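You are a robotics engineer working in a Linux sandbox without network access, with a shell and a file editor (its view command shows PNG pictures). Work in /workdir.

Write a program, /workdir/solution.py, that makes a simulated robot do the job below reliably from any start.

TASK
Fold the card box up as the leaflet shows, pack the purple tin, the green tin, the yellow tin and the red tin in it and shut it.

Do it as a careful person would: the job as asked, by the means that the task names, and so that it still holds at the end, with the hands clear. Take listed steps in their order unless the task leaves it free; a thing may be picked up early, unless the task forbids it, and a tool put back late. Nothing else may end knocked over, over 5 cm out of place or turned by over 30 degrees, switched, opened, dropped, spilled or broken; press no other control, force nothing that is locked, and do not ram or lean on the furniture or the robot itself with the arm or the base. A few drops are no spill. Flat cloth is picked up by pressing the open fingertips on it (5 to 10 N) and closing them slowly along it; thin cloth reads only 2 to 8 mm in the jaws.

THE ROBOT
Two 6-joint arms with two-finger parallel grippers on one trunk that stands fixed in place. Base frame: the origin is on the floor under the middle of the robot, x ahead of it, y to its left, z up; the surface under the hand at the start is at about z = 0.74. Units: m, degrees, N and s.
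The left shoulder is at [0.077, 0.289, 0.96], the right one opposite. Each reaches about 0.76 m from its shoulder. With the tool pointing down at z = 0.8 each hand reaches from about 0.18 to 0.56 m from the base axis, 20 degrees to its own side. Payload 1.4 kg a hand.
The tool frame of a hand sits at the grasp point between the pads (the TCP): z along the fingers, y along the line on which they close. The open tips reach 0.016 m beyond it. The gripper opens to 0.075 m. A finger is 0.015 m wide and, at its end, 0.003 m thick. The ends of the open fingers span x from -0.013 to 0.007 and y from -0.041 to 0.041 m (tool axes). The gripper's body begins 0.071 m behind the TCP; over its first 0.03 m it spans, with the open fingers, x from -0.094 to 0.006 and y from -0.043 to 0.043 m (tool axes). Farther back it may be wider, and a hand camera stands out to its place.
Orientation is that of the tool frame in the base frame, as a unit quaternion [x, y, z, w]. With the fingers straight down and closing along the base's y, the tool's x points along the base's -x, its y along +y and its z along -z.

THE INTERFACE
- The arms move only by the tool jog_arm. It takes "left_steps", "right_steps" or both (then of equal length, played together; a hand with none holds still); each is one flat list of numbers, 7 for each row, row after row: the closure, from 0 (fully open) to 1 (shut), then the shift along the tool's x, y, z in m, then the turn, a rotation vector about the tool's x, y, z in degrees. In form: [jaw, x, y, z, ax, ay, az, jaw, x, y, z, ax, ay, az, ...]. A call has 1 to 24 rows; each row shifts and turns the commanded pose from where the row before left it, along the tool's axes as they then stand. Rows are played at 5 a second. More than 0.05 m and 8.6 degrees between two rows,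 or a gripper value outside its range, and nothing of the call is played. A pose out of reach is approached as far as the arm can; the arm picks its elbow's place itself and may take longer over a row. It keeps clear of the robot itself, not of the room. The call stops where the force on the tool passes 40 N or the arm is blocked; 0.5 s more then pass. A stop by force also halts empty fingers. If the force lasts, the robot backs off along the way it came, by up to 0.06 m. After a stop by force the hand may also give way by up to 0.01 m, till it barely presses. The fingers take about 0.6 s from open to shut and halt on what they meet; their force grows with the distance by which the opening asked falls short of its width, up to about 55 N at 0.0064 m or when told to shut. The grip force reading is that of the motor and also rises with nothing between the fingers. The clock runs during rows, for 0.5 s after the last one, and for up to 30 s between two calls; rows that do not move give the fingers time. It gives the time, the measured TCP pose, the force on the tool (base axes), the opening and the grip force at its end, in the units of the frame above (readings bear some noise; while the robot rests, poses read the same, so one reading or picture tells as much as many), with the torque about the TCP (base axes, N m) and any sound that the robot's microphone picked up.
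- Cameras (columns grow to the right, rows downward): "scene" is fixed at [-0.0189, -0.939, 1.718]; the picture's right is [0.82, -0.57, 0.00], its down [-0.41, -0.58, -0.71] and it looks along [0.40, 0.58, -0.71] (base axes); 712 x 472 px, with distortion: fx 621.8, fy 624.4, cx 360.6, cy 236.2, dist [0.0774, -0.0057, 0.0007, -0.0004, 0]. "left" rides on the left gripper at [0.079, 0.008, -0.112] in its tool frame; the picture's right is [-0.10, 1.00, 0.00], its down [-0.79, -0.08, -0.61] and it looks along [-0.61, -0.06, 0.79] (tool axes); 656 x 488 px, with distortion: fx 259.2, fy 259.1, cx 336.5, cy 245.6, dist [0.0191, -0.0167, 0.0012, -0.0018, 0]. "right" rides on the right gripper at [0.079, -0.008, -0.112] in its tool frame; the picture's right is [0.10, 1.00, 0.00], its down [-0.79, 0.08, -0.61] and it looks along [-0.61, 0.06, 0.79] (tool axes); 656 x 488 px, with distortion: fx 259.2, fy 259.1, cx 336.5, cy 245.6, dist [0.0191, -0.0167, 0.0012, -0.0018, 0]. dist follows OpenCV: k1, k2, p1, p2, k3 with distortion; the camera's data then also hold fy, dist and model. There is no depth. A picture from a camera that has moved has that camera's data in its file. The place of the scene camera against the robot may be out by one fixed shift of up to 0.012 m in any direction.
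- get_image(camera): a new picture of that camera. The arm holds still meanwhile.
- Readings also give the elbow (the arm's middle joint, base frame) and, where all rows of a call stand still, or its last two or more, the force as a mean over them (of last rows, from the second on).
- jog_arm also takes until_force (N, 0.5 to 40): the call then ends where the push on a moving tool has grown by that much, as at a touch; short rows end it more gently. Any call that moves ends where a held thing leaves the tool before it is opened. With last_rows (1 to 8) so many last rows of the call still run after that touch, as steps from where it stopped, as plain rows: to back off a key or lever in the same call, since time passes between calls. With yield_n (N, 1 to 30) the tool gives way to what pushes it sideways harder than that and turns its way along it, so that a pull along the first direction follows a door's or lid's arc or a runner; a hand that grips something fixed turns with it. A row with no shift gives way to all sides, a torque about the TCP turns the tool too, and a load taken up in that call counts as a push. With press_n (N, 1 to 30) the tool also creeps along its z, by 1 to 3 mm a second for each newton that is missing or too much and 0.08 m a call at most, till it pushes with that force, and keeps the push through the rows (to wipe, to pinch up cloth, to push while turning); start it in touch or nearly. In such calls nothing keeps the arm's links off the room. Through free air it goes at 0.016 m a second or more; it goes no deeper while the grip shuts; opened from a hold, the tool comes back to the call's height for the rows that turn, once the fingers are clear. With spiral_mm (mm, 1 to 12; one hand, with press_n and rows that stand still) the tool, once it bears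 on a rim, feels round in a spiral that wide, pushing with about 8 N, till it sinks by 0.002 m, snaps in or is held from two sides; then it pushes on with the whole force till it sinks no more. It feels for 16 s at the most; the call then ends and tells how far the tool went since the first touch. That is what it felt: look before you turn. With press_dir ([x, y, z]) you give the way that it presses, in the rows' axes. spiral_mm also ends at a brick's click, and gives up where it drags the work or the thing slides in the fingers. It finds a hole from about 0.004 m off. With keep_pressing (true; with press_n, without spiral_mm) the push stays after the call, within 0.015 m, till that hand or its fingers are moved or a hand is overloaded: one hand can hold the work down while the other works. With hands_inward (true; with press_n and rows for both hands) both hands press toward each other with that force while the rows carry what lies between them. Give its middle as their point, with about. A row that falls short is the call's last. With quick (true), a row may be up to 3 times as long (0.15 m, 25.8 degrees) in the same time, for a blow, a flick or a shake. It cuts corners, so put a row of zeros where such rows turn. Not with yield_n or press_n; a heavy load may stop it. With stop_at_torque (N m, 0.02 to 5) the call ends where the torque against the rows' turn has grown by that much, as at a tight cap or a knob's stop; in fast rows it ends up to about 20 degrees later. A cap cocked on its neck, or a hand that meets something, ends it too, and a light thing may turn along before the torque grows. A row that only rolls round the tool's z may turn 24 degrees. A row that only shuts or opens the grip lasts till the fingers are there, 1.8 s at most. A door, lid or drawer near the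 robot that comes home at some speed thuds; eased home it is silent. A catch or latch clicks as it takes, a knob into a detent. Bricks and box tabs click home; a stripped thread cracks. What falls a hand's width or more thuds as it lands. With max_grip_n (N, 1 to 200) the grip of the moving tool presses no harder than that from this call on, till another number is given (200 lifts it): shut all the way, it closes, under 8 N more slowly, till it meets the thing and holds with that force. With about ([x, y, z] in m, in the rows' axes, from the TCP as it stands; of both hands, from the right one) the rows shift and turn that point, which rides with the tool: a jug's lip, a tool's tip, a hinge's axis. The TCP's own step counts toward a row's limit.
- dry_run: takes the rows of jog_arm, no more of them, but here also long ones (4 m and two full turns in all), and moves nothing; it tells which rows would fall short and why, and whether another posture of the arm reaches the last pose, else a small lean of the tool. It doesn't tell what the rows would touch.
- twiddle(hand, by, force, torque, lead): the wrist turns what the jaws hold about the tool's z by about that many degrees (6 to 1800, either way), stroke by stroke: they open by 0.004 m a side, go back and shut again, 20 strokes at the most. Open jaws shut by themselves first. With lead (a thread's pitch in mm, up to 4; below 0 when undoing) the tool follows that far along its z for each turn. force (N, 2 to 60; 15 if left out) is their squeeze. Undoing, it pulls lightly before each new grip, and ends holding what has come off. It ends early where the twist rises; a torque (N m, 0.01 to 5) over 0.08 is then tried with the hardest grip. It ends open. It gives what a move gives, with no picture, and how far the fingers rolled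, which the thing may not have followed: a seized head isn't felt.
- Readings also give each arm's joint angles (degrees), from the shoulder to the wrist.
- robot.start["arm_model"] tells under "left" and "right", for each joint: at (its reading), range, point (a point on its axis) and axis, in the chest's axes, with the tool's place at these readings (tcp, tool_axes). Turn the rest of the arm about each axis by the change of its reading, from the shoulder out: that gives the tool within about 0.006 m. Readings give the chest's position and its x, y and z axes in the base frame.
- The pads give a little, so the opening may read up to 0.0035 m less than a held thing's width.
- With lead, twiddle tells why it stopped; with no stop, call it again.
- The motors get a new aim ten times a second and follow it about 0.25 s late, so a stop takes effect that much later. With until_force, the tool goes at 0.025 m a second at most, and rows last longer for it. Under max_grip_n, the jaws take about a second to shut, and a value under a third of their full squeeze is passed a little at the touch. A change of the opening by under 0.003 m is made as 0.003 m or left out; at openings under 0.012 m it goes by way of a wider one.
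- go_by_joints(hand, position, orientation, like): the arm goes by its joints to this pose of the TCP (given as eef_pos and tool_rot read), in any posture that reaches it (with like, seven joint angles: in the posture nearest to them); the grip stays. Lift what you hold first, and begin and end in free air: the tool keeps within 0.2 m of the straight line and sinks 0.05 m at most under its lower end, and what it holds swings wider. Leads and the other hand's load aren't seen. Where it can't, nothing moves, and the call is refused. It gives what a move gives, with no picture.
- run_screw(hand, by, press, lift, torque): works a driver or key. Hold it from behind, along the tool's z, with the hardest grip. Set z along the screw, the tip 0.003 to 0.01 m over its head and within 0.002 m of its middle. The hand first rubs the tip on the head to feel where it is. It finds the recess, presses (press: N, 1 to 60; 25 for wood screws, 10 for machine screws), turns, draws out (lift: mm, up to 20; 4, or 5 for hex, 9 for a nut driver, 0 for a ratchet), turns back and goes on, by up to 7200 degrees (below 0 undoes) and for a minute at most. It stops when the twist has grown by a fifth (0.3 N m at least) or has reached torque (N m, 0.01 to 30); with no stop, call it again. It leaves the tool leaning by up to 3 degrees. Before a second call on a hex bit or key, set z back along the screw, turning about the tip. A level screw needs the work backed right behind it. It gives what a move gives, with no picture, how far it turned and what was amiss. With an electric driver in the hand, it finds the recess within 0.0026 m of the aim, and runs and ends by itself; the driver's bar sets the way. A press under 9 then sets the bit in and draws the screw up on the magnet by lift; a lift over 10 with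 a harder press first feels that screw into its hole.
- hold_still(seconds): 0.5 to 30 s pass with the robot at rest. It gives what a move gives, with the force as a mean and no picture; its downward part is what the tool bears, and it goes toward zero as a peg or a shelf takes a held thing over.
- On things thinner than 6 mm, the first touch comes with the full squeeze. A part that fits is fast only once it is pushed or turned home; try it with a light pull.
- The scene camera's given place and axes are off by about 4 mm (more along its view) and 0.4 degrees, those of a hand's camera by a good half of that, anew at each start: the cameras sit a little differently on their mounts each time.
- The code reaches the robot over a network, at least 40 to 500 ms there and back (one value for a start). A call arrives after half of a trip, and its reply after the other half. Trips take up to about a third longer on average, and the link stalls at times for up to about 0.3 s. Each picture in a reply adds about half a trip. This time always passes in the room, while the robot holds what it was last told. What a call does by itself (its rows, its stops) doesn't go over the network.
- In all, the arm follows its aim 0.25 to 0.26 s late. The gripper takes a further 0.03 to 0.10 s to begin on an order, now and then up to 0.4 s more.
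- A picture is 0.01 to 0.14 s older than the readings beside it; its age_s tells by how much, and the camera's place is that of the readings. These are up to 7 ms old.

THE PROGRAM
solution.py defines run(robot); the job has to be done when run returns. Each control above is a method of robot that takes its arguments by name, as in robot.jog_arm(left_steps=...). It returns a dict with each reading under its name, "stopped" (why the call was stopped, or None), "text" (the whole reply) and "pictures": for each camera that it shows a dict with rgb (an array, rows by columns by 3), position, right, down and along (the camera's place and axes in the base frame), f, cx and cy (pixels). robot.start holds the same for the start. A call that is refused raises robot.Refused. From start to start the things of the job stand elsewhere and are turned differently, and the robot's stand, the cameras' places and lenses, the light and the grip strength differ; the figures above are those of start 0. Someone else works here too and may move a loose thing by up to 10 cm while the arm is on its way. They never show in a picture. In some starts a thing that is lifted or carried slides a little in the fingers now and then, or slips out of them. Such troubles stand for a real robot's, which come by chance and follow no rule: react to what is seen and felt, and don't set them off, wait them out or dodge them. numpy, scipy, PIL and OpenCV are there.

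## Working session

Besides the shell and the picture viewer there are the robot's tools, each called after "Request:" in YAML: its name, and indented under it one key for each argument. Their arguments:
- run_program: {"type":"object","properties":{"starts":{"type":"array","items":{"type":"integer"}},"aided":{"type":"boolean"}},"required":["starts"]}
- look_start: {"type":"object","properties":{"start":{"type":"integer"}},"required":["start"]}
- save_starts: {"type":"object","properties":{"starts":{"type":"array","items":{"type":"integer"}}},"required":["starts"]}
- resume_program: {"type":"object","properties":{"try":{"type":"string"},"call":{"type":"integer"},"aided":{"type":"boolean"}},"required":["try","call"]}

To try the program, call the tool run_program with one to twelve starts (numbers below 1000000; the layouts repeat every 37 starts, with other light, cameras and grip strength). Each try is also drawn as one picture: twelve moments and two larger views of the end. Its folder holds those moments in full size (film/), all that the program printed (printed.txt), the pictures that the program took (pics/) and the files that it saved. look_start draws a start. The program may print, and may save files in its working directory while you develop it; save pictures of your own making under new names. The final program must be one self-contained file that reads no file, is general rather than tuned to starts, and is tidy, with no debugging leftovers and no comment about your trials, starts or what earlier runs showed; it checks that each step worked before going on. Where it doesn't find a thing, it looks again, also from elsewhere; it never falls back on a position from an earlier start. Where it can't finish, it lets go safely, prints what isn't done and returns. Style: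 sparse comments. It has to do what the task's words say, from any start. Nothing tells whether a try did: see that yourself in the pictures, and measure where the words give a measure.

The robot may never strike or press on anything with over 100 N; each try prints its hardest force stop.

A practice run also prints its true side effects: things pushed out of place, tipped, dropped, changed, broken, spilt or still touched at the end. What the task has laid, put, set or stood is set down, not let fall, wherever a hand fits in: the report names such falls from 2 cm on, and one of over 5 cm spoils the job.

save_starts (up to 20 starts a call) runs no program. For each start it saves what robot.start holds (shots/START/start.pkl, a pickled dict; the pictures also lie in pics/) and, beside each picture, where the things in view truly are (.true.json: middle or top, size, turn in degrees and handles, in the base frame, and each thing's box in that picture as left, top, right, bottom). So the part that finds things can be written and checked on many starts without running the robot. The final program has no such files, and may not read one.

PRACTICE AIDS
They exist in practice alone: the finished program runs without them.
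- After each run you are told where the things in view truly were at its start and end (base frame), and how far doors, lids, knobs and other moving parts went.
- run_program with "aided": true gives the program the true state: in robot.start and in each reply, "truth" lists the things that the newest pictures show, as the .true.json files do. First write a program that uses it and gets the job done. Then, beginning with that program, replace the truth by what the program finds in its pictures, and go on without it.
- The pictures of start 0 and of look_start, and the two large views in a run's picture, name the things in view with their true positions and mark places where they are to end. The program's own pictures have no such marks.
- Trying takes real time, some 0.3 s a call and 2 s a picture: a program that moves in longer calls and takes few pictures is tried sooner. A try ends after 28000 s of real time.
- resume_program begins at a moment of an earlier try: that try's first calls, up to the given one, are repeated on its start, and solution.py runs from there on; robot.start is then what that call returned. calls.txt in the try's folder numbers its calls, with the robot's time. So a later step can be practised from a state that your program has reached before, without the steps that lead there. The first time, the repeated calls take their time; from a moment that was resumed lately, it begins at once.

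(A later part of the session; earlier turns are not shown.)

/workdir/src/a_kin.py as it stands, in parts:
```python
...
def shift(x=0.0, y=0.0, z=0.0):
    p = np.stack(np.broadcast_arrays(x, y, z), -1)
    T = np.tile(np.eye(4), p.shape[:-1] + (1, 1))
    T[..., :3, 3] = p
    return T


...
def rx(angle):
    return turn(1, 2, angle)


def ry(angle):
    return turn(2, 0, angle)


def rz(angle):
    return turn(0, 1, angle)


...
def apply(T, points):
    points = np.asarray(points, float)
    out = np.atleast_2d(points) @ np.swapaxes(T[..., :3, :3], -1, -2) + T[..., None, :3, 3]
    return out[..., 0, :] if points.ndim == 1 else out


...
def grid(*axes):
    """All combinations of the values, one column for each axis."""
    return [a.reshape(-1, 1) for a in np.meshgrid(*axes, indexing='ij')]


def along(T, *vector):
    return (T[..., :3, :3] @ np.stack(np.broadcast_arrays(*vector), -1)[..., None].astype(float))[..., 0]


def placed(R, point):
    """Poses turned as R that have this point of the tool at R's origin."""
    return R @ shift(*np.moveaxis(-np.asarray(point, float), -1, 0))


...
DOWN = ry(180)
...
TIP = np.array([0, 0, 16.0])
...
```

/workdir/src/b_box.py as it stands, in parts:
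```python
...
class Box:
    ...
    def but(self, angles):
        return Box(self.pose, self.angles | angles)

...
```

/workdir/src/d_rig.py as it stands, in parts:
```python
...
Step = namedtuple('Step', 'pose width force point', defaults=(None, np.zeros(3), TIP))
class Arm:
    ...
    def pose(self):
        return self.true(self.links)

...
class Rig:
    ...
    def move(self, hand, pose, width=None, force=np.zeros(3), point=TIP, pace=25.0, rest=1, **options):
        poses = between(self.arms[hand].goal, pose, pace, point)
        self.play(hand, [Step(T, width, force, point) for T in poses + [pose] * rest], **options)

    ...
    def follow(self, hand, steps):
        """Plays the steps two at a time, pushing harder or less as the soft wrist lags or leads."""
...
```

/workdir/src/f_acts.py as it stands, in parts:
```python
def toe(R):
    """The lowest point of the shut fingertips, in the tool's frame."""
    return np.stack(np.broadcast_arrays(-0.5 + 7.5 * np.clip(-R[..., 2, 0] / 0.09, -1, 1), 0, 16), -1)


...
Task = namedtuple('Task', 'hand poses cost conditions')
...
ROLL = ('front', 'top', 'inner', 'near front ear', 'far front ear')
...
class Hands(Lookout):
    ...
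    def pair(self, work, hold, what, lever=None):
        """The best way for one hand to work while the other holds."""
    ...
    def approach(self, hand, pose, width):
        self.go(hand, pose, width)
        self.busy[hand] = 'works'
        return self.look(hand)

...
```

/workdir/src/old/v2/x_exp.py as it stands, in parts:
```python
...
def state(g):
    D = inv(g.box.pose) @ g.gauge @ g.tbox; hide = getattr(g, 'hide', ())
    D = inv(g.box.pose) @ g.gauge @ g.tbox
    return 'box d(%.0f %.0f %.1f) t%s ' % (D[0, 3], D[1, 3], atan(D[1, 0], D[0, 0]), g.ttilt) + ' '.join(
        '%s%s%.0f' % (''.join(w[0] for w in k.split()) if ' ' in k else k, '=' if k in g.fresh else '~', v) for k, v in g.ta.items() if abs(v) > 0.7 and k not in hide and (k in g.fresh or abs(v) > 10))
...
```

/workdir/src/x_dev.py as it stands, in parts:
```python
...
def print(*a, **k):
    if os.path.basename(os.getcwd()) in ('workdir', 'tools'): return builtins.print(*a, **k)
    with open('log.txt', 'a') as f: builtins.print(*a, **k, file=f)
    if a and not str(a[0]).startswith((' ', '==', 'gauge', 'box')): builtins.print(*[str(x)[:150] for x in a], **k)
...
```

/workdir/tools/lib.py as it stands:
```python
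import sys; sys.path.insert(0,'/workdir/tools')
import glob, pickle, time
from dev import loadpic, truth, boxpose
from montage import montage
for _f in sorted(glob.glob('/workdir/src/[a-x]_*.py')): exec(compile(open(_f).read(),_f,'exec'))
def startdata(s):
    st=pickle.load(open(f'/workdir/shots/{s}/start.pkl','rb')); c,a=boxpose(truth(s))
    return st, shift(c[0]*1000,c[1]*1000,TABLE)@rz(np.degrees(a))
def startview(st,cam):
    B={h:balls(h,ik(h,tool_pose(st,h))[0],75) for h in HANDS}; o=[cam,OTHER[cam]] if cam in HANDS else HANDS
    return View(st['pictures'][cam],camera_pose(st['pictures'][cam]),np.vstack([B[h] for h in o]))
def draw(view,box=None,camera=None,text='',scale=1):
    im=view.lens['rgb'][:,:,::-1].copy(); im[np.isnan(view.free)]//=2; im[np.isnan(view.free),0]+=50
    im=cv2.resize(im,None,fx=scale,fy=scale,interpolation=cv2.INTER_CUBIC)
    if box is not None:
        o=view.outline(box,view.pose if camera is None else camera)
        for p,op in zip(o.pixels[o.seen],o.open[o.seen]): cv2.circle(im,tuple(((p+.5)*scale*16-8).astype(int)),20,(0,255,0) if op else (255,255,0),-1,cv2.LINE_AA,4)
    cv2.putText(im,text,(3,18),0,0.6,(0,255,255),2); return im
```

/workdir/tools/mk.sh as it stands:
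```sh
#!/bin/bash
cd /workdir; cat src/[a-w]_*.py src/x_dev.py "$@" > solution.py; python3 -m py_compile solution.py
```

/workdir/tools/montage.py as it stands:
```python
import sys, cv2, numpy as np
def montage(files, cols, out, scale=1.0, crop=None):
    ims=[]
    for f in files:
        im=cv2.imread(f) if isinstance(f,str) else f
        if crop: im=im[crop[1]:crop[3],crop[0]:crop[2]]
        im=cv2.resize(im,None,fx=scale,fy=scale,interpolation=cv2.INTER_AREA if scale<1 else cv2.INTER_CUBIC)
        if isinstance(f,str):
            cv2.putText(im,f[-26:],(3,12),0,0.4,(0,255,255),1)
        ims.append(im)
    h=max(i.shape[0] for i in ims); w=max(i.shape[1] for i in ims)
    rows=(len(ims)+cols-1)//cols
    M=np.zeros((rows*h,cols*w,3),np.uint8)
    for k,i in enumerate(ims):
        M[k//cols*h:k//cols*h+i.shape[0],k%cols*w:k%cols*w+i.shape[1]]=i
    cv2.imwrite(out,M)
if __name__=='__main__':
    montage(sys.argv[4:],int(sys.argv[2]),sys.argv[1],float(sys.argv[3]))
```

```bash
cd /workdir; sed -n 260,470p src/f_acts.py
```

```text
        R = self.ground('front') @ shift(-5, v, np.array([58, 85])) @ ry(tilt) @ rx(cant) @ rz(90 + 90 * facing + swing) @ DOWN
        conditions = dict(width=0, force=np.array([(0, 0, -34), (0, 0, 0)]), touch=ROLL, box=self.box.but(dict(front=90, top=60, inner=120)))
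        return Task('right', placed(R, TIP), abs(tilt) / 80 + abs(cant) / 250 + abs(swing) / 150 + abs(v) / 400, conditions)

    def latch(self, pose):
        """The right hand presses on the wall's top while the left one, which pinches it, draws the tabs down into their slots."""
        left, right = self.arms['left'], self.arms['right']
        pose = self.approach('right', shift(z=25) @ pose, 0) @ pose
        self.land('right', pose)
        pose, force = shift(*(apply(right.pose, TIP) - apply(pose, TIP))) @ pose, np.array([0, 0, -15.0])
        pinch = left.goal
        for push in (25, 30, 33, 33):
            self.play('right', [Step(pose, 0, force)] * 3)
            force[2] -= 0.8 * np.clip(push + right.force[2], -10, 10)
        print('  pressed', apply(inv(self.ground('front')) @ right.pose, TIP).round(1), right.force.round(), self.state('right'))  #d
        for depth, pull in ((3, 8), (6, 14), (9, 18), (12, 22)):
            if self.heard.count('click') < 2:
                self.play('left', [Step(shift(z=-depth) @ pinch, 0, np.array([0, 0, -pull]))] * 3)
                print('  down', depth, 'w %.1f' % left.width, left.force.round(), right.force.round(), self.heard)  #d
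        if self.heard.count('click') < 2:
            self.play('left', [Step(shift(z=-8) @ pinch, 18)] * 4)
            for grip in (4, 7, 10):
                self.play('left', [Step(left.goal, 0)] * 7, max_grip_n=grip)
                print('  light', grip, 'w %.1f' % left.width, right.force.round(), self.heard, self.state('right'))  #d
        self.play('left', [Step(left.pose)] * 2)
        self.let_go('right')
        self.play('left', [Step(left.goal, 30)] * 4, max_grip_n=200)
        self.let_go('left', 60)

    def tipped(self, angle):
        G = self.box.crease('back')
        return Box(G @ ry(angle) @ inv(G) @ self.box.pose, self.box.angles | {'back': angle})

    def fold_back(self):
        """The right hand pins the lid while a left fingertip tips the tray up onto its back wall."""
        hand, arm, flat = 'left', self.arms['left'], self.box.but({'back': 0})
        angles = np.r_[0, 0, 0, np.linspace(0, 93, 21)]
        off, push = np.r_[14, 6, 0, np.zeros(21)], np.r_[0, 0, 2, np.full(21, 4.0)]
        trays = self.tipped(angles).pose
        v, roll, first, last, cant = grid([-30, 0, 30], [-180, -135, -90, -45, 0], [25, 35, 45], [0, 20, 40], [-30, -15, 0, 15, 30])
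        R = self.box.pose @ rx(-(first + (last - first) * angles / 90)) @ ry(cant) @ rz(roll) @ DOWN
        R[..., :3, 3] = (trays @ shift(v, WALL + 5 + off, 36))[..., :3, 3]
        poses, force = placed(R, TIP), along(trays, 0, -push, 0)
        key = [0, 3, 8, 13, 18, 23]
        work = Task(hand, poses[:, key], abs(cant) / 100 + abs(v) / 200 + abs(first - 45) / 100 + abs(last - 20) / 200 + abs(roll + 90) / 400,
                    dict(width=0, force=force[key], box=self.tipped(angles[key]), touch=ROLL))
        i, pose = self.pair(work, self.holds('right', [-20, 0, 20], [-235, -210, -185], 20, self.tipped(90)), 'fold the back wall')
        yield
        print('  v', v[i], 'roll', roll[i], 'tilt', first[i], last[i], 'cant', cant[i])  #d
        poses = self.approach(hand, shift(z=35) @ poses[i, 0], 0) @ poses[i]
        steps = [Step(T, 0, f) for T, f in zip(poses, force)]
        self.hold('right', pose, 20, height=25 + 140 * sin(self.box.angles['back']))
        self.move(hand, poses[0])
        self.follow(hand, steps)
        print('  over', self.state('scene'))  #d
        self.play(hand, [step._replace(force=step.force * k / 12) for k, step in list(enumerate(steps[11:]))[::-1]])
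        self.move(hand, shift(*along(trays[11], 0, 25, 0)) @ poses[11])
        self.let_go('right', 130)
        over = shift(*along(trays, 0, -8, 26).T) @ poses
        self.move(hand, shift(z=40) @ arm.goal)
        self.move(hand, over[14])
        self.play(hand, [Step(T) for T in over[14:2:-1]])
        self.let_go(hand, 40)

    def press_flat(self):
        """Lays the lid down again for its flaps to be folded."""
        lid = self.holds('right', [-20, 0, 20], [-235, -210, -185], 8, self.box.but({'back': 0}))
        i, pose = self.pair(lid, self.holds('left', [-30, 0, 30], [20, 50], 15), 'lay the lid flat')
        yield
        self.hold('left', pose, 15)
        self.hold('right', lid.poses[i, 0], 8, height=25 + 160 * np.tan(np.radians(self.box.angles['back'])))
        self.let_go('right', 60)
        self.let_go('left', 60)

    def carry(self, wall, B):
        """Slides the box to the pose B by a wall that stands."""
        boxes = Box(np.array([self.box.pose, B]), self.box.angles)
        G = boxes.crease(wall) @ ry(90 - self.box.angles[wall]) @ shift(-3.3 * (wall == 'front'))
        v, facing, cant = grid([-45, -20, 0, 20, 45], [-1, 1], np.arange(-45, 46, 7.5))
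        poses = placed(G @ shift(0, v, 28) @ rx(cant) @ rz(90 * facing) @ DOWN, TIP)
        hand, i = self.choose(HANDS, poses, 25, abs(cant) / 100 + abs(v) / 150, 'slide the box', box=boxes, touch=family(wall) + ROLL[3:])
        poses = poses[i]
        yield
        self.park(OTHER[hand])
        poses[0] = self.approach(hand, shift(z=45) @ poses[0], 40) @ poses[0]
        self.move(hand, poses[0], pace=15)
        self.play(hand, [Step(poses[0], 0)] * 6, max_grip_n=20)
        self.move(hand, poses[1], pace=10, rest=2)
        self.tins.update({colour: apply(B @ inv(self.box.pose), place) for colour, place in self.tins.items() if self.packed(colour)})
        self.box.pose = B
        self.play(hand, [Step(poses[1], 35)] * 4, max_grip_n=200)
        self.let_go(hand, 45)

    def spot(self, hand, colour, place):
        """Where the tin is in the hand's own reckoning, if it is near that place."""
        view = self.picture(hand)
        pose, score = locate([view], tin_shape(colour), shift(*place), (20, 20, 0), (4, 2))
        self.record('tin', hand, view, (colour, pose, score))  #d
        if score < 0.15:
            raise Trouble(f'the {colour} tin is not where it should be')
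        return pose[:3, 3]

    def pack(self, colour, x, y):
        """Sets a tin down in the tray."""
        place = self.tins.pop(colour)
        ends = np.array([shift(*place) @ rz(yaw_of(self.box.pose)), self.box.pose @ shift(x, y, CARD)])
        roll, tilt, spin = grid(np.arange(-180, 180, 15), [-36, -24, -12, 0, 12, 24, 36], np.arange(-90, 91, 30))
        poses = ends @ placed(rz(roll + spin * np.array([1, 0])) @ shift(z=9) @ ry(tilt) @ DOWN, TIP)
        cost, gapes = abs(tilt) / 80 + abs(spin) / 400, np.array([GAPE, 62])
        try:
            hand, i = self.choose(HANDS, poses, gapes, cost, f'pack the {colour} tin')
        finally:
            self.tins[colour] = place
        arm, (start, end) = self.arms[hand], poses[i]
        yield
        self.park(OTHER[hand])
        print('  roll', roll[i], 'tilt', tilt[i], 'spin', spin[i])  #d
        self.go(hand, shift(z=55) @ start, GAPE)
        start = shift(*(self.spot(hand, colour, place) - place)) @ start
        del self.tins[colour]
        self.move(hand, start, pace=10, rest=3)
        self.play(hand, [Step(start, 0)] * 7, max_grip_n=25)
        if abs(arm.width - 2 * TIN_RADIUS) > 4:
            raise Trouble(f'missed the {colour} tin')
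        self.laden.add(hand)
        try:
            self.move(hand, shift(z=70) @ start, pace=15)
            self.go(hand, shift(z=67) @ end)
            print('  held w %.1f' % arm.width, self.state(hand))  #d
            if arm.width < 2 * TIN_RADIUS - 6:
                raise Trouble(f'the {colour} tin slipped')
            self.land(hand, end)
        except Trouble:
            if arm.width > 2 * TIN_RADIUS - 6:
                self.move(hand, shift(z=70) @ arm.goal, pace=15)
                self.go(hand, shift(z=70) @ start)
                self.land(hand, start)
            raise
        finally:
            self.laden.discard(hand)
        self.play(hand, [Step(arm.goal, 62)] * 4, max_grip_n=200)
        self.move(hand, shift(z=70) @ end, pace=15, rest=2)
        self.tins[colour] = self.spot(hand, colour, ends[1, :3, 3])

    def shut(self):
        """A right fingertip sweeps the lid over and holds it ajar while a left finger pushes the tuck flap in behind the front wall."""
        stage = np.arange(0, len(SHUTTING) - 0.9, 0.25)
        back, lid, r, off, push, tilt = table_of(np.maximum(SHUTTING, [self.box.angles['back'], self.box.angles['lid'], 0, 0, 0, 0]), stage)
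        box = self.box.but(dict(back=back, lid=lid))
        F = box.panel('lid')
        v, roll, most, cant = grid([-20, 0, 20], [0, 90, 180], [26, 32, 38], [-24, -12, 0, 12, 24])
        R = self.box.pose @ rx(np.minimum(tilt, most)) @ ry(cant) @ rz(roll) @ DOWN
        R[..., :3, 3] = (F @ shift(v, -137.7 - r, -off - 2 * (stage < 6)))[..., :3, 3]
        poses, force = placed(R, TIP), along(F, 0, 0, push)
        key = np.arange(0, len(stage), 4)
        work = Task('right', poses[:, key], abs(cant) / 100 + abs(v) / 200 + (38 - most) / 60,
                    dict(width=0, force=force[key], box=box.pick((slice(None), key)), touch=('lid', 'tuck')))
        # The left hand first straddles the front wall and then pushes: place, tilt, opening, force inward and up.
        y, z, tip, gape, shove, lift = np.transpose([(75, 51, 45, 28, 0, -7), (114, 59, 15, 0, 0, 0), (109, 59, 15, 0, 0.5, 0), (104, 59, 15, 0, 1, 0),
                                                     (99, 59, 15, 0, 2, 0.5), (94, 59, 15, 0, 2.5, 1), (89, 59, 18, 0, 3, 1), (84, 59, 21, 0, 3.5, 1),
                                                     (79, 59, 25, 0, 4, 1), (75, 59, 30, 0, 4.5, 1)])
        u, facing, lean = grid([-20, 0, 20], [0, 180], [-24, -12, 0, 12, 24])
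        R = self.box.pose @ shift(u, y, z) @ rx(-tip) @ ry(lean) @ rz(facing) @ DOWN
        point = toe(R) - (cos(facing) * gape / 2)[..., None] * [0, 1, 0]
        tucks, shove, key = placed(R, point), along(self.box.pose, 0, -shove, lift), [0, 1, 5, 9]
        ajar = self.box.but(dict(back=90, lid=np.array([58, 69, 69, 69]), tuck=np.array([60, 60, 75, 100])))
        conditions = dict(width=gape[key], force=shove[key], box=ajar, touch=ROLL + ('lid', 'tuck'))
        i, pose = self.pair(work, Task('left', tucks[:, key], abs(u) / 100 + abs(lean) / 60, conditions), 'shut the lid')
        j = np.argmin(abs(tucks[:, 0] - pose).sum((1, 2)))
        yield
        print('  v', v[i], 'roll', roll[i], 'tilt', most[i], 'cant', cant[i], 'L', u[j], facing[j], lean[j])  #d
        steps = [Step(T, 0, f) for T, f in zip(self.approach('right', shift(z=30) @ poses[i, 0], 0) @ poses[i], force)]
        tucks = self.approach('left', shift(z=40) @ pose, gape[0] + 16) @ tucks[j]
        self.move('left', shift(z=6) @ tucks[0], pace=10)
        self.play('left', [Step(tucks[0], gape[0], shove[0], point[j, 0])] * 4)
        loose = self.box.angles
        try:
            self.follow('right', steps[:27] + steps[26:27])
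            print('  swept', self.tips(), self.state('left'))  #d
            self.play('right', [steps[26]._replace(force=np.array([0, 0, -3]))] * 2)
            self.move('left', shift(z=8) @ tucks[0] @ shift(z=-35), gape[0] + 8, pace=10)
            self.follow('right', steps[27:29] + steps[28:29] * 2)
            self.box.angles = loose | dict(back=90, lid=69)
            self.move('left', tucks[1], 0, pace=12, rest=2)
            tucks = [Step(T, 0, f) for T, f in zip(self.look('left') @ tucks, shove)]
            for k in (2, 4, 6, 8):
                self.play('right', [steps[28]._replace(force=steps[28].force * (1 + k / 6))] * 2)
                self.follow('left', tucks[k:k + 2])
                print('  push', k, self.tips(), self.state('left'))  #d
            self.follow('left', tucks[-1:] * 4)
            print('  pushed', self.tips(), self.state('left'))  #d
            self.follow('right', steps[29:33] + steps[32:33] * 2)
            print('  down', self.tips(), self.state('left'))  #d
            self.play('left', [step._replace(force=np.zeros(3)) for step in tucks[-3:0:-2]])
            print('  off', self.tips(), self.state('left'))  #d
            self.follow('right', steps[33:] + steps[-1:] * 2)
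            print('  home', self.tips(), self.state('left'))  #d
            self.let_go('right', 100)
        except Trouble:
            self.box.angles = loose | dict(back=30, lid=35)
            raise
```

```bash
cd /workdir; cat src/g_job.py src/x_dev.py; cat tmp/r.py; cat tools/lg.sh
```

```text
SPRING, STARTED = 0.58, 19.0
HANDIEST = shift(395, 30, TABLE) @ rz(-3)
SPOTS = dict(zip(HUES, [(-37, -36), (37, -36), (-37, 27), (37, 27)]))


def unhandy(poses, wanted=HANDIEST):
    off = poses[..., :2, 3] - wanted[:2, 3]
    return norm([off[..., 0] / 200, off[..., 1] / 300, (yaw_of(poses) - yaw_of(wanted)) / 60], axis=0)


def any_angle(name, most=110):
    return {name: np.arange(-30 if 'ear' in name else 0, most, 1.5)}


class Job(Hands):
    """The steps in their order; each is looked at afterward and done again where needed."""

    def until(self, what, done, act, check, tries=4):
        self.doing = what
        for _ in range(tries):
            if done():
                return
            print('==', what)  #d
            try:
                self.arrange(act)
                self.perform(act)
            except Trouble as trouble:
                print(f'{what}: {trouble}')
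                self.withdraw()
            check()
            self.checkpoint(what)  #d
        if not done():
            raise Trouble('it did not work out')

    def perform(self, act):
        list(act())
        self.busy.clear()

    def prospect(self, act, box):
        """How well the act could be done if the box lay so."""
        real, self.box, self.merits = self.box, box, []
        self.quiet = True  #d
        try:
            next(act())
            return min(self.merits)
        except Unreachable:
            return -np.inf
        finally:
            self.box = real
            self.quiet = False  #d

    def free_places(self):
        """Poses to which the box can slide without meeting anything, the handiest first."""
        x, y, yaw = (a[:, 0] for a in grid(np.arange(300, 480, 10), np.arange(-260, 100, 12), np.arange(-20, 21, 5)))
        poses = shift(x, y, TABLE) @ rz(yaw)
        order = np.argsort(unhandy(poses))
        poses = poses[order[self.on_table(apply(poses[order], np.c_[PANELS['base'].outline, [0] * 4]), -12).all(-1)]]
        rim = rim_points(panel_poses(self.box, self.box.pose))[0][::2]
        solids = [(self.fixtures['leaflet'], 22)] + [(tin_solid(place), 14) for colour, place in self.tins.items() if not self.packed(colour)]
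        start = apply(self.box.pose, rim)
        for solid, margin in solids:
            need = min(margin, distance(solid, start).min() - 2)
            for share in (1, 0.7, 0.4):
                poses = poses[distance(solid, start + share * (apply(poses, rim) - start)).min(-1) > (margin if share == 1 else need)]
        return poses

    def arrange(self, act):
        """Slides the box if the act would go much better elsewhere."""
        walls = [name for name in ('near side', 'far side') if self.box.angles[name] > 60] + ['front'] * (self.box.angles['front'] > 80)
        here = self.prospect(act, self.box)
        if here > 0.1 or not walls:
            return
        poses, best, slide = self.free_places(), here + 0.3 - unhandy(self.box.pose), None
        for _ in range(14):
            if len(poses) == 0 or best > 0.5 - unhandy(poses[0]):
                break
            pose, poses = poses[0], poses[unhandy(poses, poses[0]) > 0.13]
            value = min(self.prospect(act, Box(pose, self.box.angles)), 0.5) - unhandy(pose)
            if value > best:
                slides = [partial(self.carry, wall, pose) for wall in walls]
                merits = {option: self.prospect(option, self.box) for option in slides}
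                if max(merits.values()) > 0:
                    best, slide = value, max(merits, key=merits.get)
        print('  arrange %.2f -> %.2f' % (here, best), slide and (slide.args[0], slide.args[1][:2, 3], round(yaw_of(slide.args[1]))))  #d
        if slide:
            self.perform(slide)
            self.inspect()

    def flap(self, name, most, least):
        def act():
            if self.box.angles[name] < 8:
                yield from self.pry(name, LENGTHS[name], family(name) + (PANELS[name].parent,), [-25, 0, 25], [17, 22, 27, 32])
                self.box.angles[name] = STARTED
            else:
                yield from self.sweep(name, most)
                self.box.angles[name] = SPRING * (most - 10)

        self.until('fold the ' + name, lambda: self.box.angles[name] >= least, act, lambda: self.inspect(any_angle(name)), 6)

    def sides(self):
        """The easier one comes first, since the box can be slid by it."""
        def ease(name):
            return self.box.angles[name] + self.prospect(partial(self.sweep, name, 148), self.box.but({name: STARTED}))

        for name in sorted(('near side', 'far side'), key=ease, reverse=True):
            self.flap(name, 148, 72)

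    def ear(self, name):
        mosts = [152, 158, 162, 162, 162]

        def act():
            yield from self.fold_ear(name, mosts[0])
            self.box.angles[name] = 88
            del mosts[0]

        self.until('fold the ' + name, lambda: self.box.angles[name] >= 76, act, lambda: self.inspect(any_angle(name, 125)))

    def front(self):
        front, curl = (a[:, 0] for a in grid(np.arange(0, 70, 3), np.arange(0, 140, 4)))
        front, curl = front[curl < 50 + 1.6 * front], curl[curl < 50 + 1.6 * front]
        states = {name: np.r_[row, LATCHED[name]] for name, row in zip(ROLL, (front, 0.3 * curl, 0.7 * curl))}

        def act():
            if sum(self.box.angles[name] for name in states) < 10:
                yield from self.pry('top', 60, ROLL, [-47, -15, 0, 15, 47], [27, 32, 37])
                self.box.angles.update(top=6, inner=10)
            else:
                yield from self.roll_front()

        self.until('fold the front wall', lambda: self.box.angles['front'] > 80, act, lambda: self.inspect(states), 6)
        self.box.angles.update(LATCHED)

    def back(self):
        def act():
            yield from self.fold_back()
            self.box.angles['back'] = 29

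        self.until('fold the back wall', lambda: self.box.angles['back'] > 17, act, lambda: self.inspect(any_angle('back', 70)))

    def flat(self):
        def act():
            yield from self.press_flat()
            self.box.angles['back'] = 3

        self.until('lay the lid flat', lambda: self.box.angles['back'] < 10, act, lambda: self.inspect(any_angle('back', 70)))

    def packed(self, colour):
        return colour in self.tins and abs(apply(inv(self.box.pose), self.tins[colour])[:2]).max() < 60

    def tin(self, colour):
        done = partial(self.packed, colour)
        self.until(f'pack the {colour} tin', done, lambda: self.pack(colour, *SPOTS[colour]), lambda: done() or self.find_tin(colour), 5)

    def lid(self):
        back, lid = (a[:, 0] for a in grid(np.arange(8, 90, 4), np.arange(0, 96, 4.5)))

        def act():
            yield from self.shut()
            self.box.angles.update(back=88, lid=94, tuck=85)

        self.until('shut the lid', lambda: self.box.angles['back'] + self.box.angles['lid'] > 174, act, lambda: self.inspect(dict(back=back, lid=lid)))

    def steps(self):
        ends = ('near ', 'far ')
        return ([self.sides] + [partial(self.ear, end + 'front ear') for end in ends]
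                + [self.front] + [partial(self.ear, end + 'back ear') for end in ends] + [self.back, self.flat]
                + [partial(self.flap, end + 'wing', 174, 88) for end in ends] + [partial(self.flap, 'tuck', 112, 52), self.back]
                + [partial(self.tin, colour) for colour in HUES] + [self.lid])


import pickle, os, time, builtins
def print(*a, **k):
    if os.path.basename(os.getcwd()) in ('workdir', 'tools'): return builtins.print(*a, **k)
    with open('log.txt', 'a') as f: builtins.print(*a, **k, file=f)
    if a and not str(a[0]).startswith((' ', '==', 'gauge', 'box')): builtins.print(*[str(x)[:150] for x in a], **k)
NAMES = {'card box ' + k: v for k, v in {'front wall': 'front', 'wall top': 'top', 'inner wall': 'inner', 'back wall': 'back', 'lid': 'lid', 'tuck flap': 'tuck'}.items()}
for _a, _b in (('right', 'near'), ('left', 'far')):
    for _c, _d in (('side', 'side'), ('front ear', 'front ear'), ('back ear', 'back ear'), ('lid wing', 'wing')):
        NAMES[f'card box {_a} {_c}'] = f'{_b} {_d}'
def _short(k): return ''.join(w[0] for w in k.split()) if ' ' in k else k
def _note(g, reply):
    if not hasattr(g, 'ta'): g.ta = {}; g.tbox = None; g.ttins = {}; g.shown = {}; g.ttilt = 0
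    truth = reply.get('truth') or []; g.fresh = set()
    for t in truth:
        n = t['name']
        if 'now' in t:
            k = NAMES.get(n, 'tuck' if 'flap' in n else n); g.ta[k] = t['now']; g.fresh.add(k)
        elif n.endswith(' tin'): g.ttins[n[:-4]] = np.array(t['centre']) * 1000 - [0, 0, 10]
        elif n == 'card box':
            c = np.array(t['centre']) * 1000; yaw = (t['yaw']) % 360 - 180; num = den = 0
            for u in truth:
                k = NAMES.get(u['name'])
                if k in PANELS and PANELS[k].parent == 'base' and 'pivot' in u:
                    m = PANELS[k].hinge; d = np.array(u['pivot'][:2]) * 1000 - c[:2]
                    num += m[0] * d[1] - m[1] * d[0]; den += m[0] * d[0] + m[1] * d[1]
            if den > 10000 and t['tilt'] < 3: yaw = (atan(num, den) + yaw) / 2
            g.tbox = shift(c[0], c[1], TABLE) @ rz(yaw); g.ttilt = t['tilt']; g.fresh.add('box')
_call = Rig.call
def _call2(g, name, **a):
    g.calls = getattr(g, 'calls', 0) + 1; r = _call(g, name, **a)
    if name == 'get_image': _note(g, r)
    return r
Rig.call = _call2
def _where(g, B):
    if g.tbox is None: return ''
    D = inv(B) @ getattr(g, 'gauge', np.eye(4)) @ g.tbox
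    return 'd(%.0f %.0f %.1f)%s ' % (D[0, 3], D[1, 3], yaw_of(D), ('' if 'box' in g.fresh else '~') + (' t%s' % g.ttilt if g.ttilt else ''))
def _state(g, cam):
    if not getattr(g, 'aided', False): return ''
    g.call('get_image', camera=cam)
    return _where(g, g.box.pose) + ' '.join('%s=%.0f' % (_short(k), v) for k, v in g.ta.items() if k in g.fresh and abs(v - g.box.angles.get(k, 0)) > 2.5)
Rig.state = _state
def _tips(g):
    return ' '.join('%s%s F%s' % (h[0], apply(inv(g.box.pose) @ a.pose, TIP).round(), (g.box.pose[:3, :3].T @ a.force).round()) for h, a in g.arms.items())
Rig.tips = _tips
def _planned(g, what, score, cost, text):
    if not getattr(g, 'quiet', 0): print('  plan', what, '%.2f cost %.2f' % (score, cost), text)
Rig.planned = _planned
def _trace(g, hand, k, step, lag):
    if norm(lag) > 7 or norm(g.arms[hand].force) > 18: print('   lag', hand, k, (g.box.pose[:3, :3].T @ lag).round(), (g.box.pose[:3, :3].T @ g.arms[hand].force).round())
Rig.trace = _trace
def _record(g, kind, hand, view, fit, scans=None):
    d = dict(kind=kind, hand=hand, lens={k: v for k, v in view.lens.items() if k != 'rgb'}, jpg=cv2.imencode('.png', view.lens['rgb'])[1], pose=view.pose, top=view.top,
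             free=np.packbits(np.isfinite(view.free)), box=(g.box.pose, dict(g.box.angles)), scans=scans, ta=dict(g.ta), fresh=set(g.fresh), tbox=g.tbox, gauge=getattr(g, 'gauge', np.eye(4)), ttins=dict(g.ttins), tip=apply(g.arms[hand].pose, TIP))
    if kind == 'tin':
        d['tin'] = fit; print('  tin', fit[0], '%.2f' % fit[2], (fit[1][:2, 3] - apply(d['gauge'], g.ttins[fit[0]])[:2]).round(1) if fit[0] in g.ttins else '')
    elif fit is None: print('  ' + kind, hand, 'no fit')
    else:
        names = [n for a in scans or () for n in a]; e = view.pose @ inv(fit.camera) @ fit.box.pose @ inv(g.box.pose); tip = d['tip'] - [0, 0, 25]
        ang = ' '.join('%s=%.0f%s' % (_short(k), v, '/%.0f%s' % (g.ta[k], '' if k in g.fresh else '~') if k in g.ta else '') for k, v in fit.box.angles.items() if k in names or abs(v - g.box.angles[k]) > 4 or (k in g.fresh and abs(v - g.ta[k]) > 3))
        print('  ' + kind, '#%d' % g.calls, hand, '%d/%d' % (fit.matched.sum(), fit.seen.sum()), *['%d/%d' % (fit.matched[moved_by(a)].sum(), fit.seen[moved_by(a)].sum()) for a in scans or ()], 'fix', (apply(e, tip) - tip).round(1), _where(g, fit.box.pose) + ang)
    pickle.dump(d, open('see_%04d.pkl' % g.calls, 'wb'))
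Rig.record = _record
def _checkpoint(g, name):
    d = {k: v for k, v in g.__dict__.items() if k not in ('robot', 'sightings')}
    d.update(arms={h: a.__dict__ for h, a in g.arms.items()}, box=g.box.__dict__, fixtures={k: tuple(v) for k, v in g.fixtures.items()})
    pickle.dump(d, open('at_%d.pkl' % g.calls, 'wb')); print('  checkpoint', g.calls, 'cpu %.0f' % time.process_time())
Rig.checkpoint = _checkpoint
def restore(robot, run, call, cls=None):
    d = pickle.load(open('/workdir/runs/%s/at_%d.pkl' % (run, call), 'rb')); cls = cls or Job
    g = cls.__new__(cls); g.__dict__.update(d); g.robot = robot; g.sightings = []
    for h in HANDS:
        a = Arm.__new__(Arm); a.__dict__.update(d['arms'][h]); g.arms[h] = a
    g.box = Box(**d['box']); g.fixtures = {k: Solid(*v) for k, v in d['fixtures'].items()} | FIXTURES
    g.aided = 'truth' in robot.start; g.busy = dict(g.busy) if isinstance(g.busy, dict) else {}
    for a in g.arms.values(): a.astray = getattr(a, 'astray', False)
    return g
def begin(robot):
    g = Job(robot); _note(g, robot.start); g.aided = 'truth' in robot.start; g.next = 0
    g.find_blank(); g.survey(); g.look_around()
    if g.aided:
        g.gauge = g.box.pose @ inv(g.tbox)
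        print('gauge', untwist(inv(g.tbox) @ g.box.pose).round(1), {k: (v - apply(g.gauge, g.ttins[k]))[:2].round().tolist() for k, v in g.tins.items() if k in g.ttins})
    print('box', g.box.pose[:2, 3].round(), '%.0f' % yaw_of(g.box.pose), 'top', g.top.round().tolist()); g.checkpoint('cal')
    return g
def why(g, hand, poses, width, force=None, point=TIP, box=None, touch=(), top=1):
    arm = g.arms[hand]; q, slack = arm.solve(poses); pushed = q if force is None else arm.loaded(q, force, point)
    parts = {'j%d' % (j + 1): np.minimum(np.minimum(q, pushed) - LOWEST, HIGHEST - np.maximum(q, pushed))[..., j] / 8 for j in range(6)}
    parts['reach'] = np.minimum(slack, np.minimum(q, pushed)[..., 2] - FORE_BEND - 12) / 10
    c = arm.balls(q, np.broadcast_to(width, slack.shape)); need = np.minimum(0.2 * FROM_TIP, 20)
    for name, solid in (g.fixtures | {n: tin_solid(p) for n, p in g.tins.items()} | (box or g.box).solids()).items():
        gap = distance(solid, c) - RADII
        parts[name] = (np.where(ON_FINGER, np.inf, gap / need) if name in touch else np.where(FROM_TIP > 15, gap / need, np.inf) if name == 'table' else gap / (need + 4)).min(-1)
    parts['trunk'] = (distance(BOARD, balls(hand, pushed, np.broadcast_to(width, slack.shape))) - RADII - 7).min(-1) / 12
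    tot = np.min([v.min(-1) for v in parts.values()], 0)
    for i in np.argsort(-tot)[:top]:
        print('  why', hand, ' '.join('%s[%d]=%.2f' % (k, v[i].argmin(), v[i].min()) for k, v in sorted(parts.items(), key=lambda kv: kv[1][i].min())[:3]))
_rate = Rig.rate
def _rate2(g, hand, poses, width, **k):
    s = _rate(g, hand, poses, width, **k)
    if s.max() < getattr(g, 'explain', -9) and len(s) > 4 and not getattr(g, 'quiet', 0): why(g, hand, poses, width, **k)
    return s
Rig.rate = _rate2
def carry_on(g, last=99):
    try:
        for k, step in list(enumerate(g.steps()))[g.next:last]:
            g.next = k; step()
    except Trouble as t:
        print('NOT DONE', g.doing, t); g.withdraw()
    except Exception:
        import traceback; print('CRASH'); [print(l) for l in traceback.format_exc().splitlines()[-9:] if l.strip(' ~^')]
def run(robot):
    g = restore(robot, '074_start14', 695)
    try: g.perform(g.shut)
    except Trouble as t: print(t)
    print('  end', g.state('left'))
#!/bin/bash
# tools/lg.sh RUN [from-pattern] [lines]
grep -v "^  cal \|^  seek\|^  edge\|checkpoint\|^  land" /workdir/runs/$1/log.txt | sed -n "/${2:-.}/,\$p" | head -${3:-60} | sed 's/  */ /g; s/\[ /[/g; s/\. / /g; s/\.\]/]/g' | cut -c1-${4:-150}
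```

```bash
cd /workdir; ls runs | tail -5; cat runs/076_start14/log.txt | sed 's/  */ /g; s/\[ /[/g; s/\. / /g; s/\.\]/]/g' | cut -c1-170; ls runs/076_start14 runs/076_start14/pics | head -60
```

```text
072_start31
073_start31
074_start14
075_start14
076_start14
 plan shut the lid 0.77 cost 0.10 work 0.77 hold 1.07 gap 2.53
 v [0] roll [0] tilt [32] cant [0] L [0] [0] [0]
 look #697 right 217/278 fix [-2.2 -2.3 0.7] d(1 1 0.0) front=86/90 inner=90/96
 look #699 left 196/212 fix [1.3 2 -0.1] d(-0 -0 -0.1) inner=90/96 fw=90/96
 swept l[5 98 30] F[1 -0 -1] r[1 -26 93] F[3 2 -3] d(0 20 0.5) nbe=90 inner=96 back=90 front=90 lid=46 fw=95
 look #722 left 88/188 fix [-1.3 -1.2 0.3] d(2 21 1.0) inner=90/96 lid=70/62 nbe=84/90
 push 2 l[2 112 57] F[1 -3 0] r[-0 -22 76] F[-1 2 -6] d(0 20 0.5) nbe=90 inner=96 front=90 lid=63 tuck=71
 push 4 l[2 99 59] F[3 -4 1] r[-0 -22 77] F[1 3 -7] d(0 20 0.5) nbe=90 inner=96 front=90 lid=63 tuck=90
 push 6 l[2 87 59] F[1 -3 2] r[-0 -22 77] F[-1 3 -10] d(0 20 0.5) nbe=90 inner=96 front=90 lid=62 tuck=104
 push 8 l[2 75 59] F[2 -1 1] r[-0 -22 77] F[0 4 -9] d(0 20 0.5) nbe=90 inner=96 front=90 lid=62 tuck=114
 pushed l[2 74 59] F[3 -2 2] r[-0 -22 77] F[0 4 -10] d(0 20 0.5) nbe=90 inner=96 front=90 lid=62 tuck=114
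 lag right 2 [0 -3 -4] [-1 6 -22]
 lag right 4 [-0 -3 -4] [-3 6 -23]
 down l[4 80 55] F[2 -5 4] r[-1 -16 70] F[-3 6 -23] d(0 20 0.5) nbe=90 inner=96 front=90 lid=72 tuck=122 fbe=90
 off l[3 114 57] F[-3 0 2] r[0 -19 56] F[0 -0 -6] d(0 20 0.5) nbe=90 inner=96 front=90 lid=92 tuck=88 fbe=90
 lag right 2 [-0 -0 -1] [0 2 -18]
 lag right 4 [-0 -0 -1] [-3 0 -20]
 home l[3 114 57] F[-2 1 1] r[-1 -18 52] F[-3 0 -20] d(0 20 0.5) nbe=90 inner=97 front=90 lid=94 tuck=85 fbe=90
 end d(0 20 0.5) inner=97 front=90 lid=94 tuck=85 fw=95
runs/076_start14:
calls.txt
film
film.png
log.txt
pics
printed.txt
see_0697.pkl
see_0699.pkl
see_0722.pkl
solution.py

runs/076_start14/pics:
757_left.json
757_left.png
759_right.json
759_right.png
761_left.json
761_left.png
778_left.json
778_left.png
784_left.json
784_left.png
787_left.json
787_left.png
790_left.json
790_left.png
793_left.json
793_left.png
796_left.json
796_left.png
799_left.json
799_left.png
803_left.json
803_left.png
805_left.json
805_left.png
809_left.json
809_left.png
811_left.json
811_left.png
```

View /workdir/runs/076_start14/film.png

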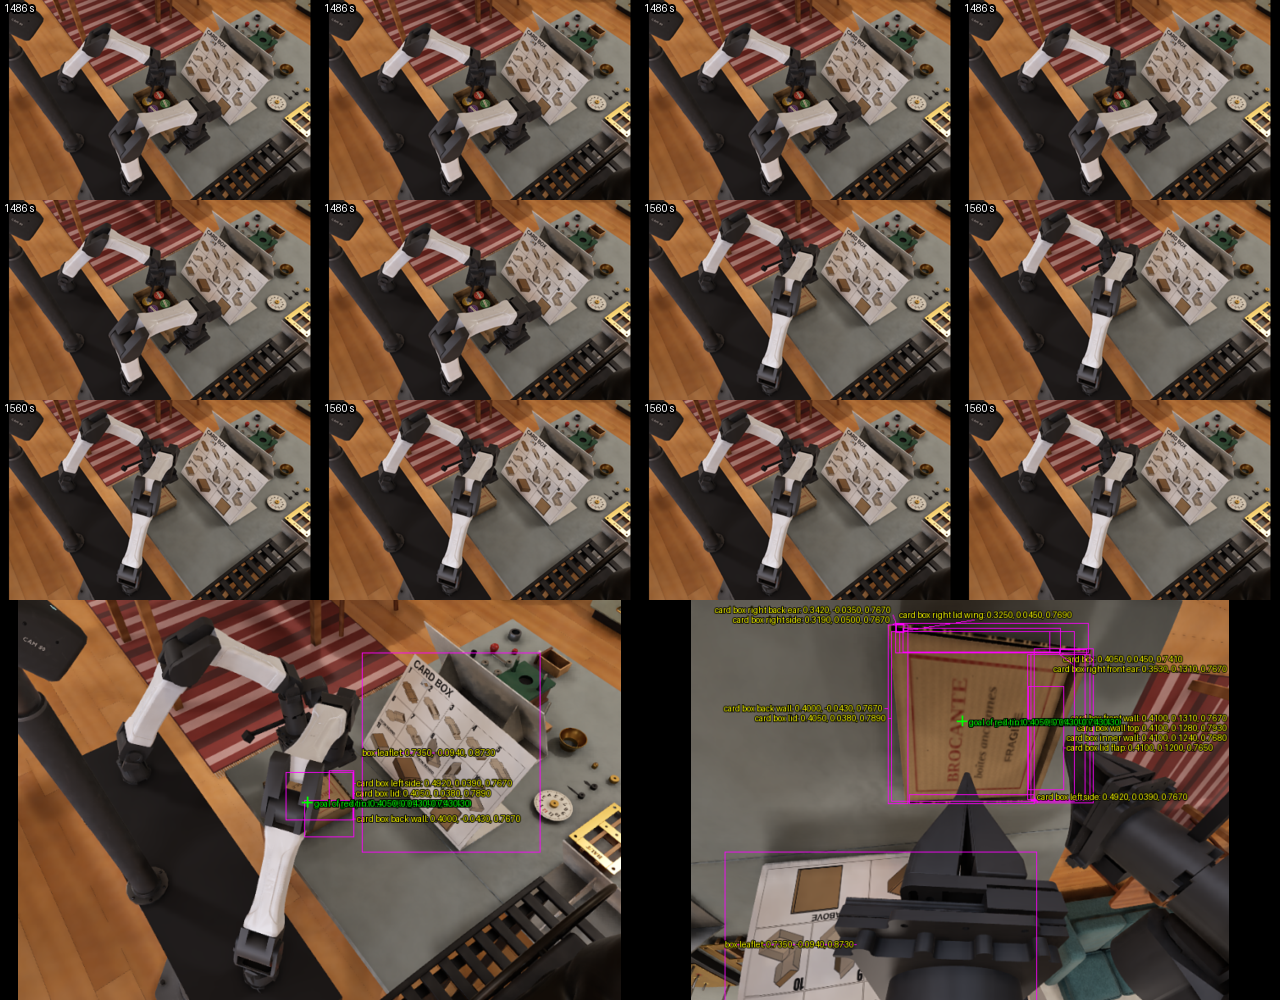

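```bash
cd /workdir; python3 tools/montage.py tmp/m.png 3 0.7 runs/076_start14/pics/{759_right,761_left,778_left,784_left,793_left,805_left}.png; cat tools/see.py tools/fits.py | head -70
```

```text
"""Replays saved looks. load(path) -> (job-like, view, data)."""
exec(open('/workdir/tools/lib.py').read())
def load(path):
    d=pickle.load(open(path,'rb')); v=View.__new__(View); v.lens=dict(d['lens'],rgb=cv2.imdecode(d['jpg'],1)); v.pose=d['pose']; v.top=d['top']
    h,w=v.lens['rgb'].shape[:2]; v.free=np.where(np.unpackbits(d['free'])[:h*w].reshape(h,w),1,np.nan).astype(np.float32)
    g=Job.__new__(Job); g.box=Box(*d['box']); g.top=d['top']; return g,v,d
def show(v,fit,text='',scale=1,box=None):
    im=v.lens['rgb'][:,:,::-1].copy(); im=(255*(im/np.percentile(im,99.5)).clip(0,1)**0.8).astype(np.uint8); im[np.isnan(v.free),0]//=2
    im=cv2.resize(im,None,fx=scale,fy=scale,interpolation=cv2.INTER_CUBIC)
    if fit is not None:
        o=v.outline(box or fit.box,fit.camera)
        for p,m in zip(o.pixels[o.seen],fit.matched[o.seen]): cv2.circle(im,tuple(((p+.5)*scale*16-8).astype(int)),20,(0,255,0) if m else (0,0,255),-1,cv2.LINE_AA,4)
    cv2.putText(im,text,(3,18),0,0.6,(0,255,255),2); return im
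def redo(g,v,d):
    return g.measure(v,d['scans']) if d['kind']=='inspect' else fit_box(v,g.box,CAMERA+PLACE,g.doubts())
if __name__=='__main__':
    ims=[]
    for a in sys.argv[2:]:
        g,v,d=load(glob.glob('/workdir/runs/%s/see_%04d.pkl'%(sys.argv[1],int(a)))[0]); ims.append(show(v,redo(g,v,d) if d['kind']!='tin' else None,a))
    ims+=[ims[0]*0]*(len(ims)%2); cv2.imwrite('/workdir/tmp/m.png',np.vstack([np.hstack(ims[i:i+2]) for i in range(0,len(ims),2)]))
"""python3 tools/fits.py RUNGLOB [kind]: redo saved fits, list errors against truth."""
exec(open('/workdir/tools/see.py').read().split("if __name__")[0])
n=bad=0
for f in sorted(sum([glob.glob('/workdir/runs/%s/see_*.pkl'%r) for r in sys.argv[1].split(',')],[])):
    g,v,d=load(f)
    if d['kind']!=(sys.argv[2] if len(sys.argv)>2 else 'inspect') or not d['ta']: continue
    if d['kind']=='inspect': g.box.angles.update({k:a for k,a in d['ta'].items() if k in PANELS and g.box.angles[k] and not any(k in s for s in d['scans'])})
    fit=redo(g,v,d); n+=1; name=f.split('/')[-2]+' '+f[-8:-4]
    if fit is None: builtins.print(name,'none'); bad+=1; continue
    names=[k for s in d['scans'] or () for k in s]; D=inv(fit.box.pose)@d['gauge']@d['tbox']
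    err={k:fit.box.angles[k]-d['ta'][k] for k in names if k in d['fresh']}
    ok=sound(fit,30) and all(sound(fit,6,moved_by(a)) for a in d['scans'] or ())
    if not ok or max([0]+[abs(e) for e in err.values()])>3 or norm(D[:2,3])>7 and 'box' in d['fresh']:
        bad+=1; builtins.print(name,'ok' if ok else 'REJ','%d/%d'%(fit.matched.sum(),fit.seen.sum()),*['%d/%d'%(fit.matched[moved_by(a)].sum(),fit.seen[moved_by(a)].sum()) for a in d['scans'] or ()],D[:2,3].round(),{k:(round(fit.box.angles[k]),round(d['ta'][k])) for k in err})
builtins.print(n,'fits',bad,'listed')
```

View /workdir/tmp/m.png

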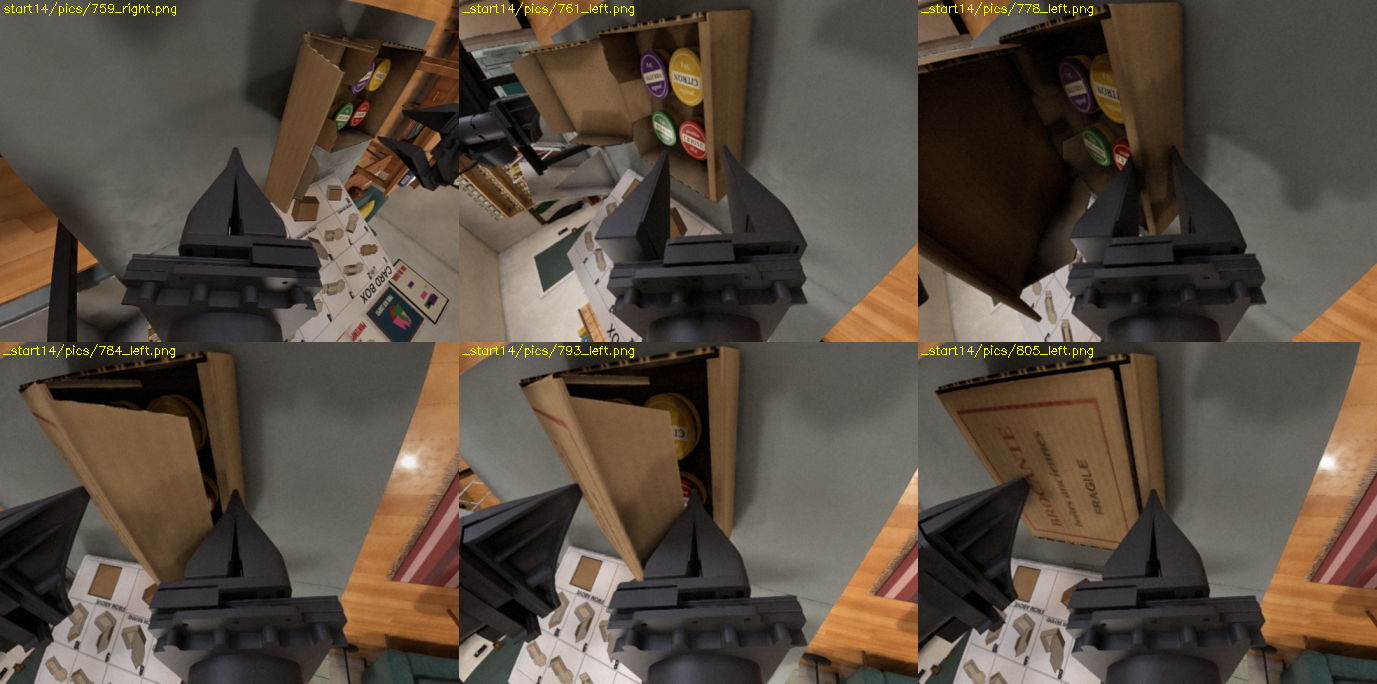

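```bash
cd /workdir
tools/e <<'E'
cut('f',"        # The left hand first straddles the front wall and then pushes","        i, pose = self.pair(work, Task('left', tucks",'''        # The left fingertip first backs the front wall and then pushes: its place, the tool's tilt, its force inward and up.
        y, z, tip, shove, lift = np.transpose([(89, 42, 45, 0.5, 0), (114, 59, 15, 0, 0), (109, 59, 15, 0.5, 0), (104, 59, 15, 1, 0),
                                               (99, 59, 15, 2, 0.5), (94, 59, 15, 2.5, 1), (89, 59, 18, 3, 1), (84, 59, 21, 3.5, 1),
                                               (79, 59, 25, 4, 1), (75, 59, 30, 4.5, 1)])
        u, facing, lean = grid([-20, 0, 20], [0, 180], [-24, -12, 0, 12, 24])
        R = self.box.pose @ shift(u, y, z) @ rx(-tip) @ ry(lean) @ rz(facing) @ DOWN
        tucks, shove, key = placed(R, toe(R)), along(self.box.pose, 0, -shove, lift), [0, 1, 5, 9]
        ajar = self.box.but(dict(back=90, lid=69, tuck=np.array([60, 60, 75, 100])))
        conditions = dict(width=0, force=shove[key], box=ajar, touch=ROLL + ('lid', 'tuck'))
''')
cut('f',"        steps = [Step(T, 0, f) for T, f in zip(self.approach('right', shift(z=30) @ poses[i, 0], 0) @ poses[i], force)]","            for k in (2, 4, 6, 8):",'''        poses = self.approach('right', shift(z=30) @ poses[i, 0], 0) @ poses[i]
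        away = shift(*along(self.box.pose, 0, 25, 0))
        tucks = self.approach('left', shift(z=25) @ away @ pose, 0) @ tucks[j]
        self.move('left', away @ tucks[0])
        self.move('left', tucks[0], force=shove[0], pace=6)
        loose = self.box.angles
        try:
            self.follow('right', [Step(T, 0, f) for T, f in zip(poses[:29], force)])
            print('  swept', self.tips(), self.state('left'))  #d
            slid = apply(self.arms['left'].pose, TIP) - apply(tucks[0], TIP)
            slid = shift(*along(self.box.pose, 0, slid @ self.box.pose[:3, 1] - 1, 0))
            self.box = Box(slid @ self.box.pose, loose | dict(back=90, lid=69))
            steps, tucks = ([Step(slid @ T, 0, f) for T, f in zip(*way)] for way in ((poses, force), (tucks, shove)))
            self.follow('right', steps[28:29] * 4)
            self.move('left', away @ tucks[0].pose)
            self.move('left', tucks[1].pose, rest=2)
            print('  ready', self.tips(), self.state('left'))  #d
''')
E
tools/mk.sh tmp/r.py
```

```text
(no output)
```

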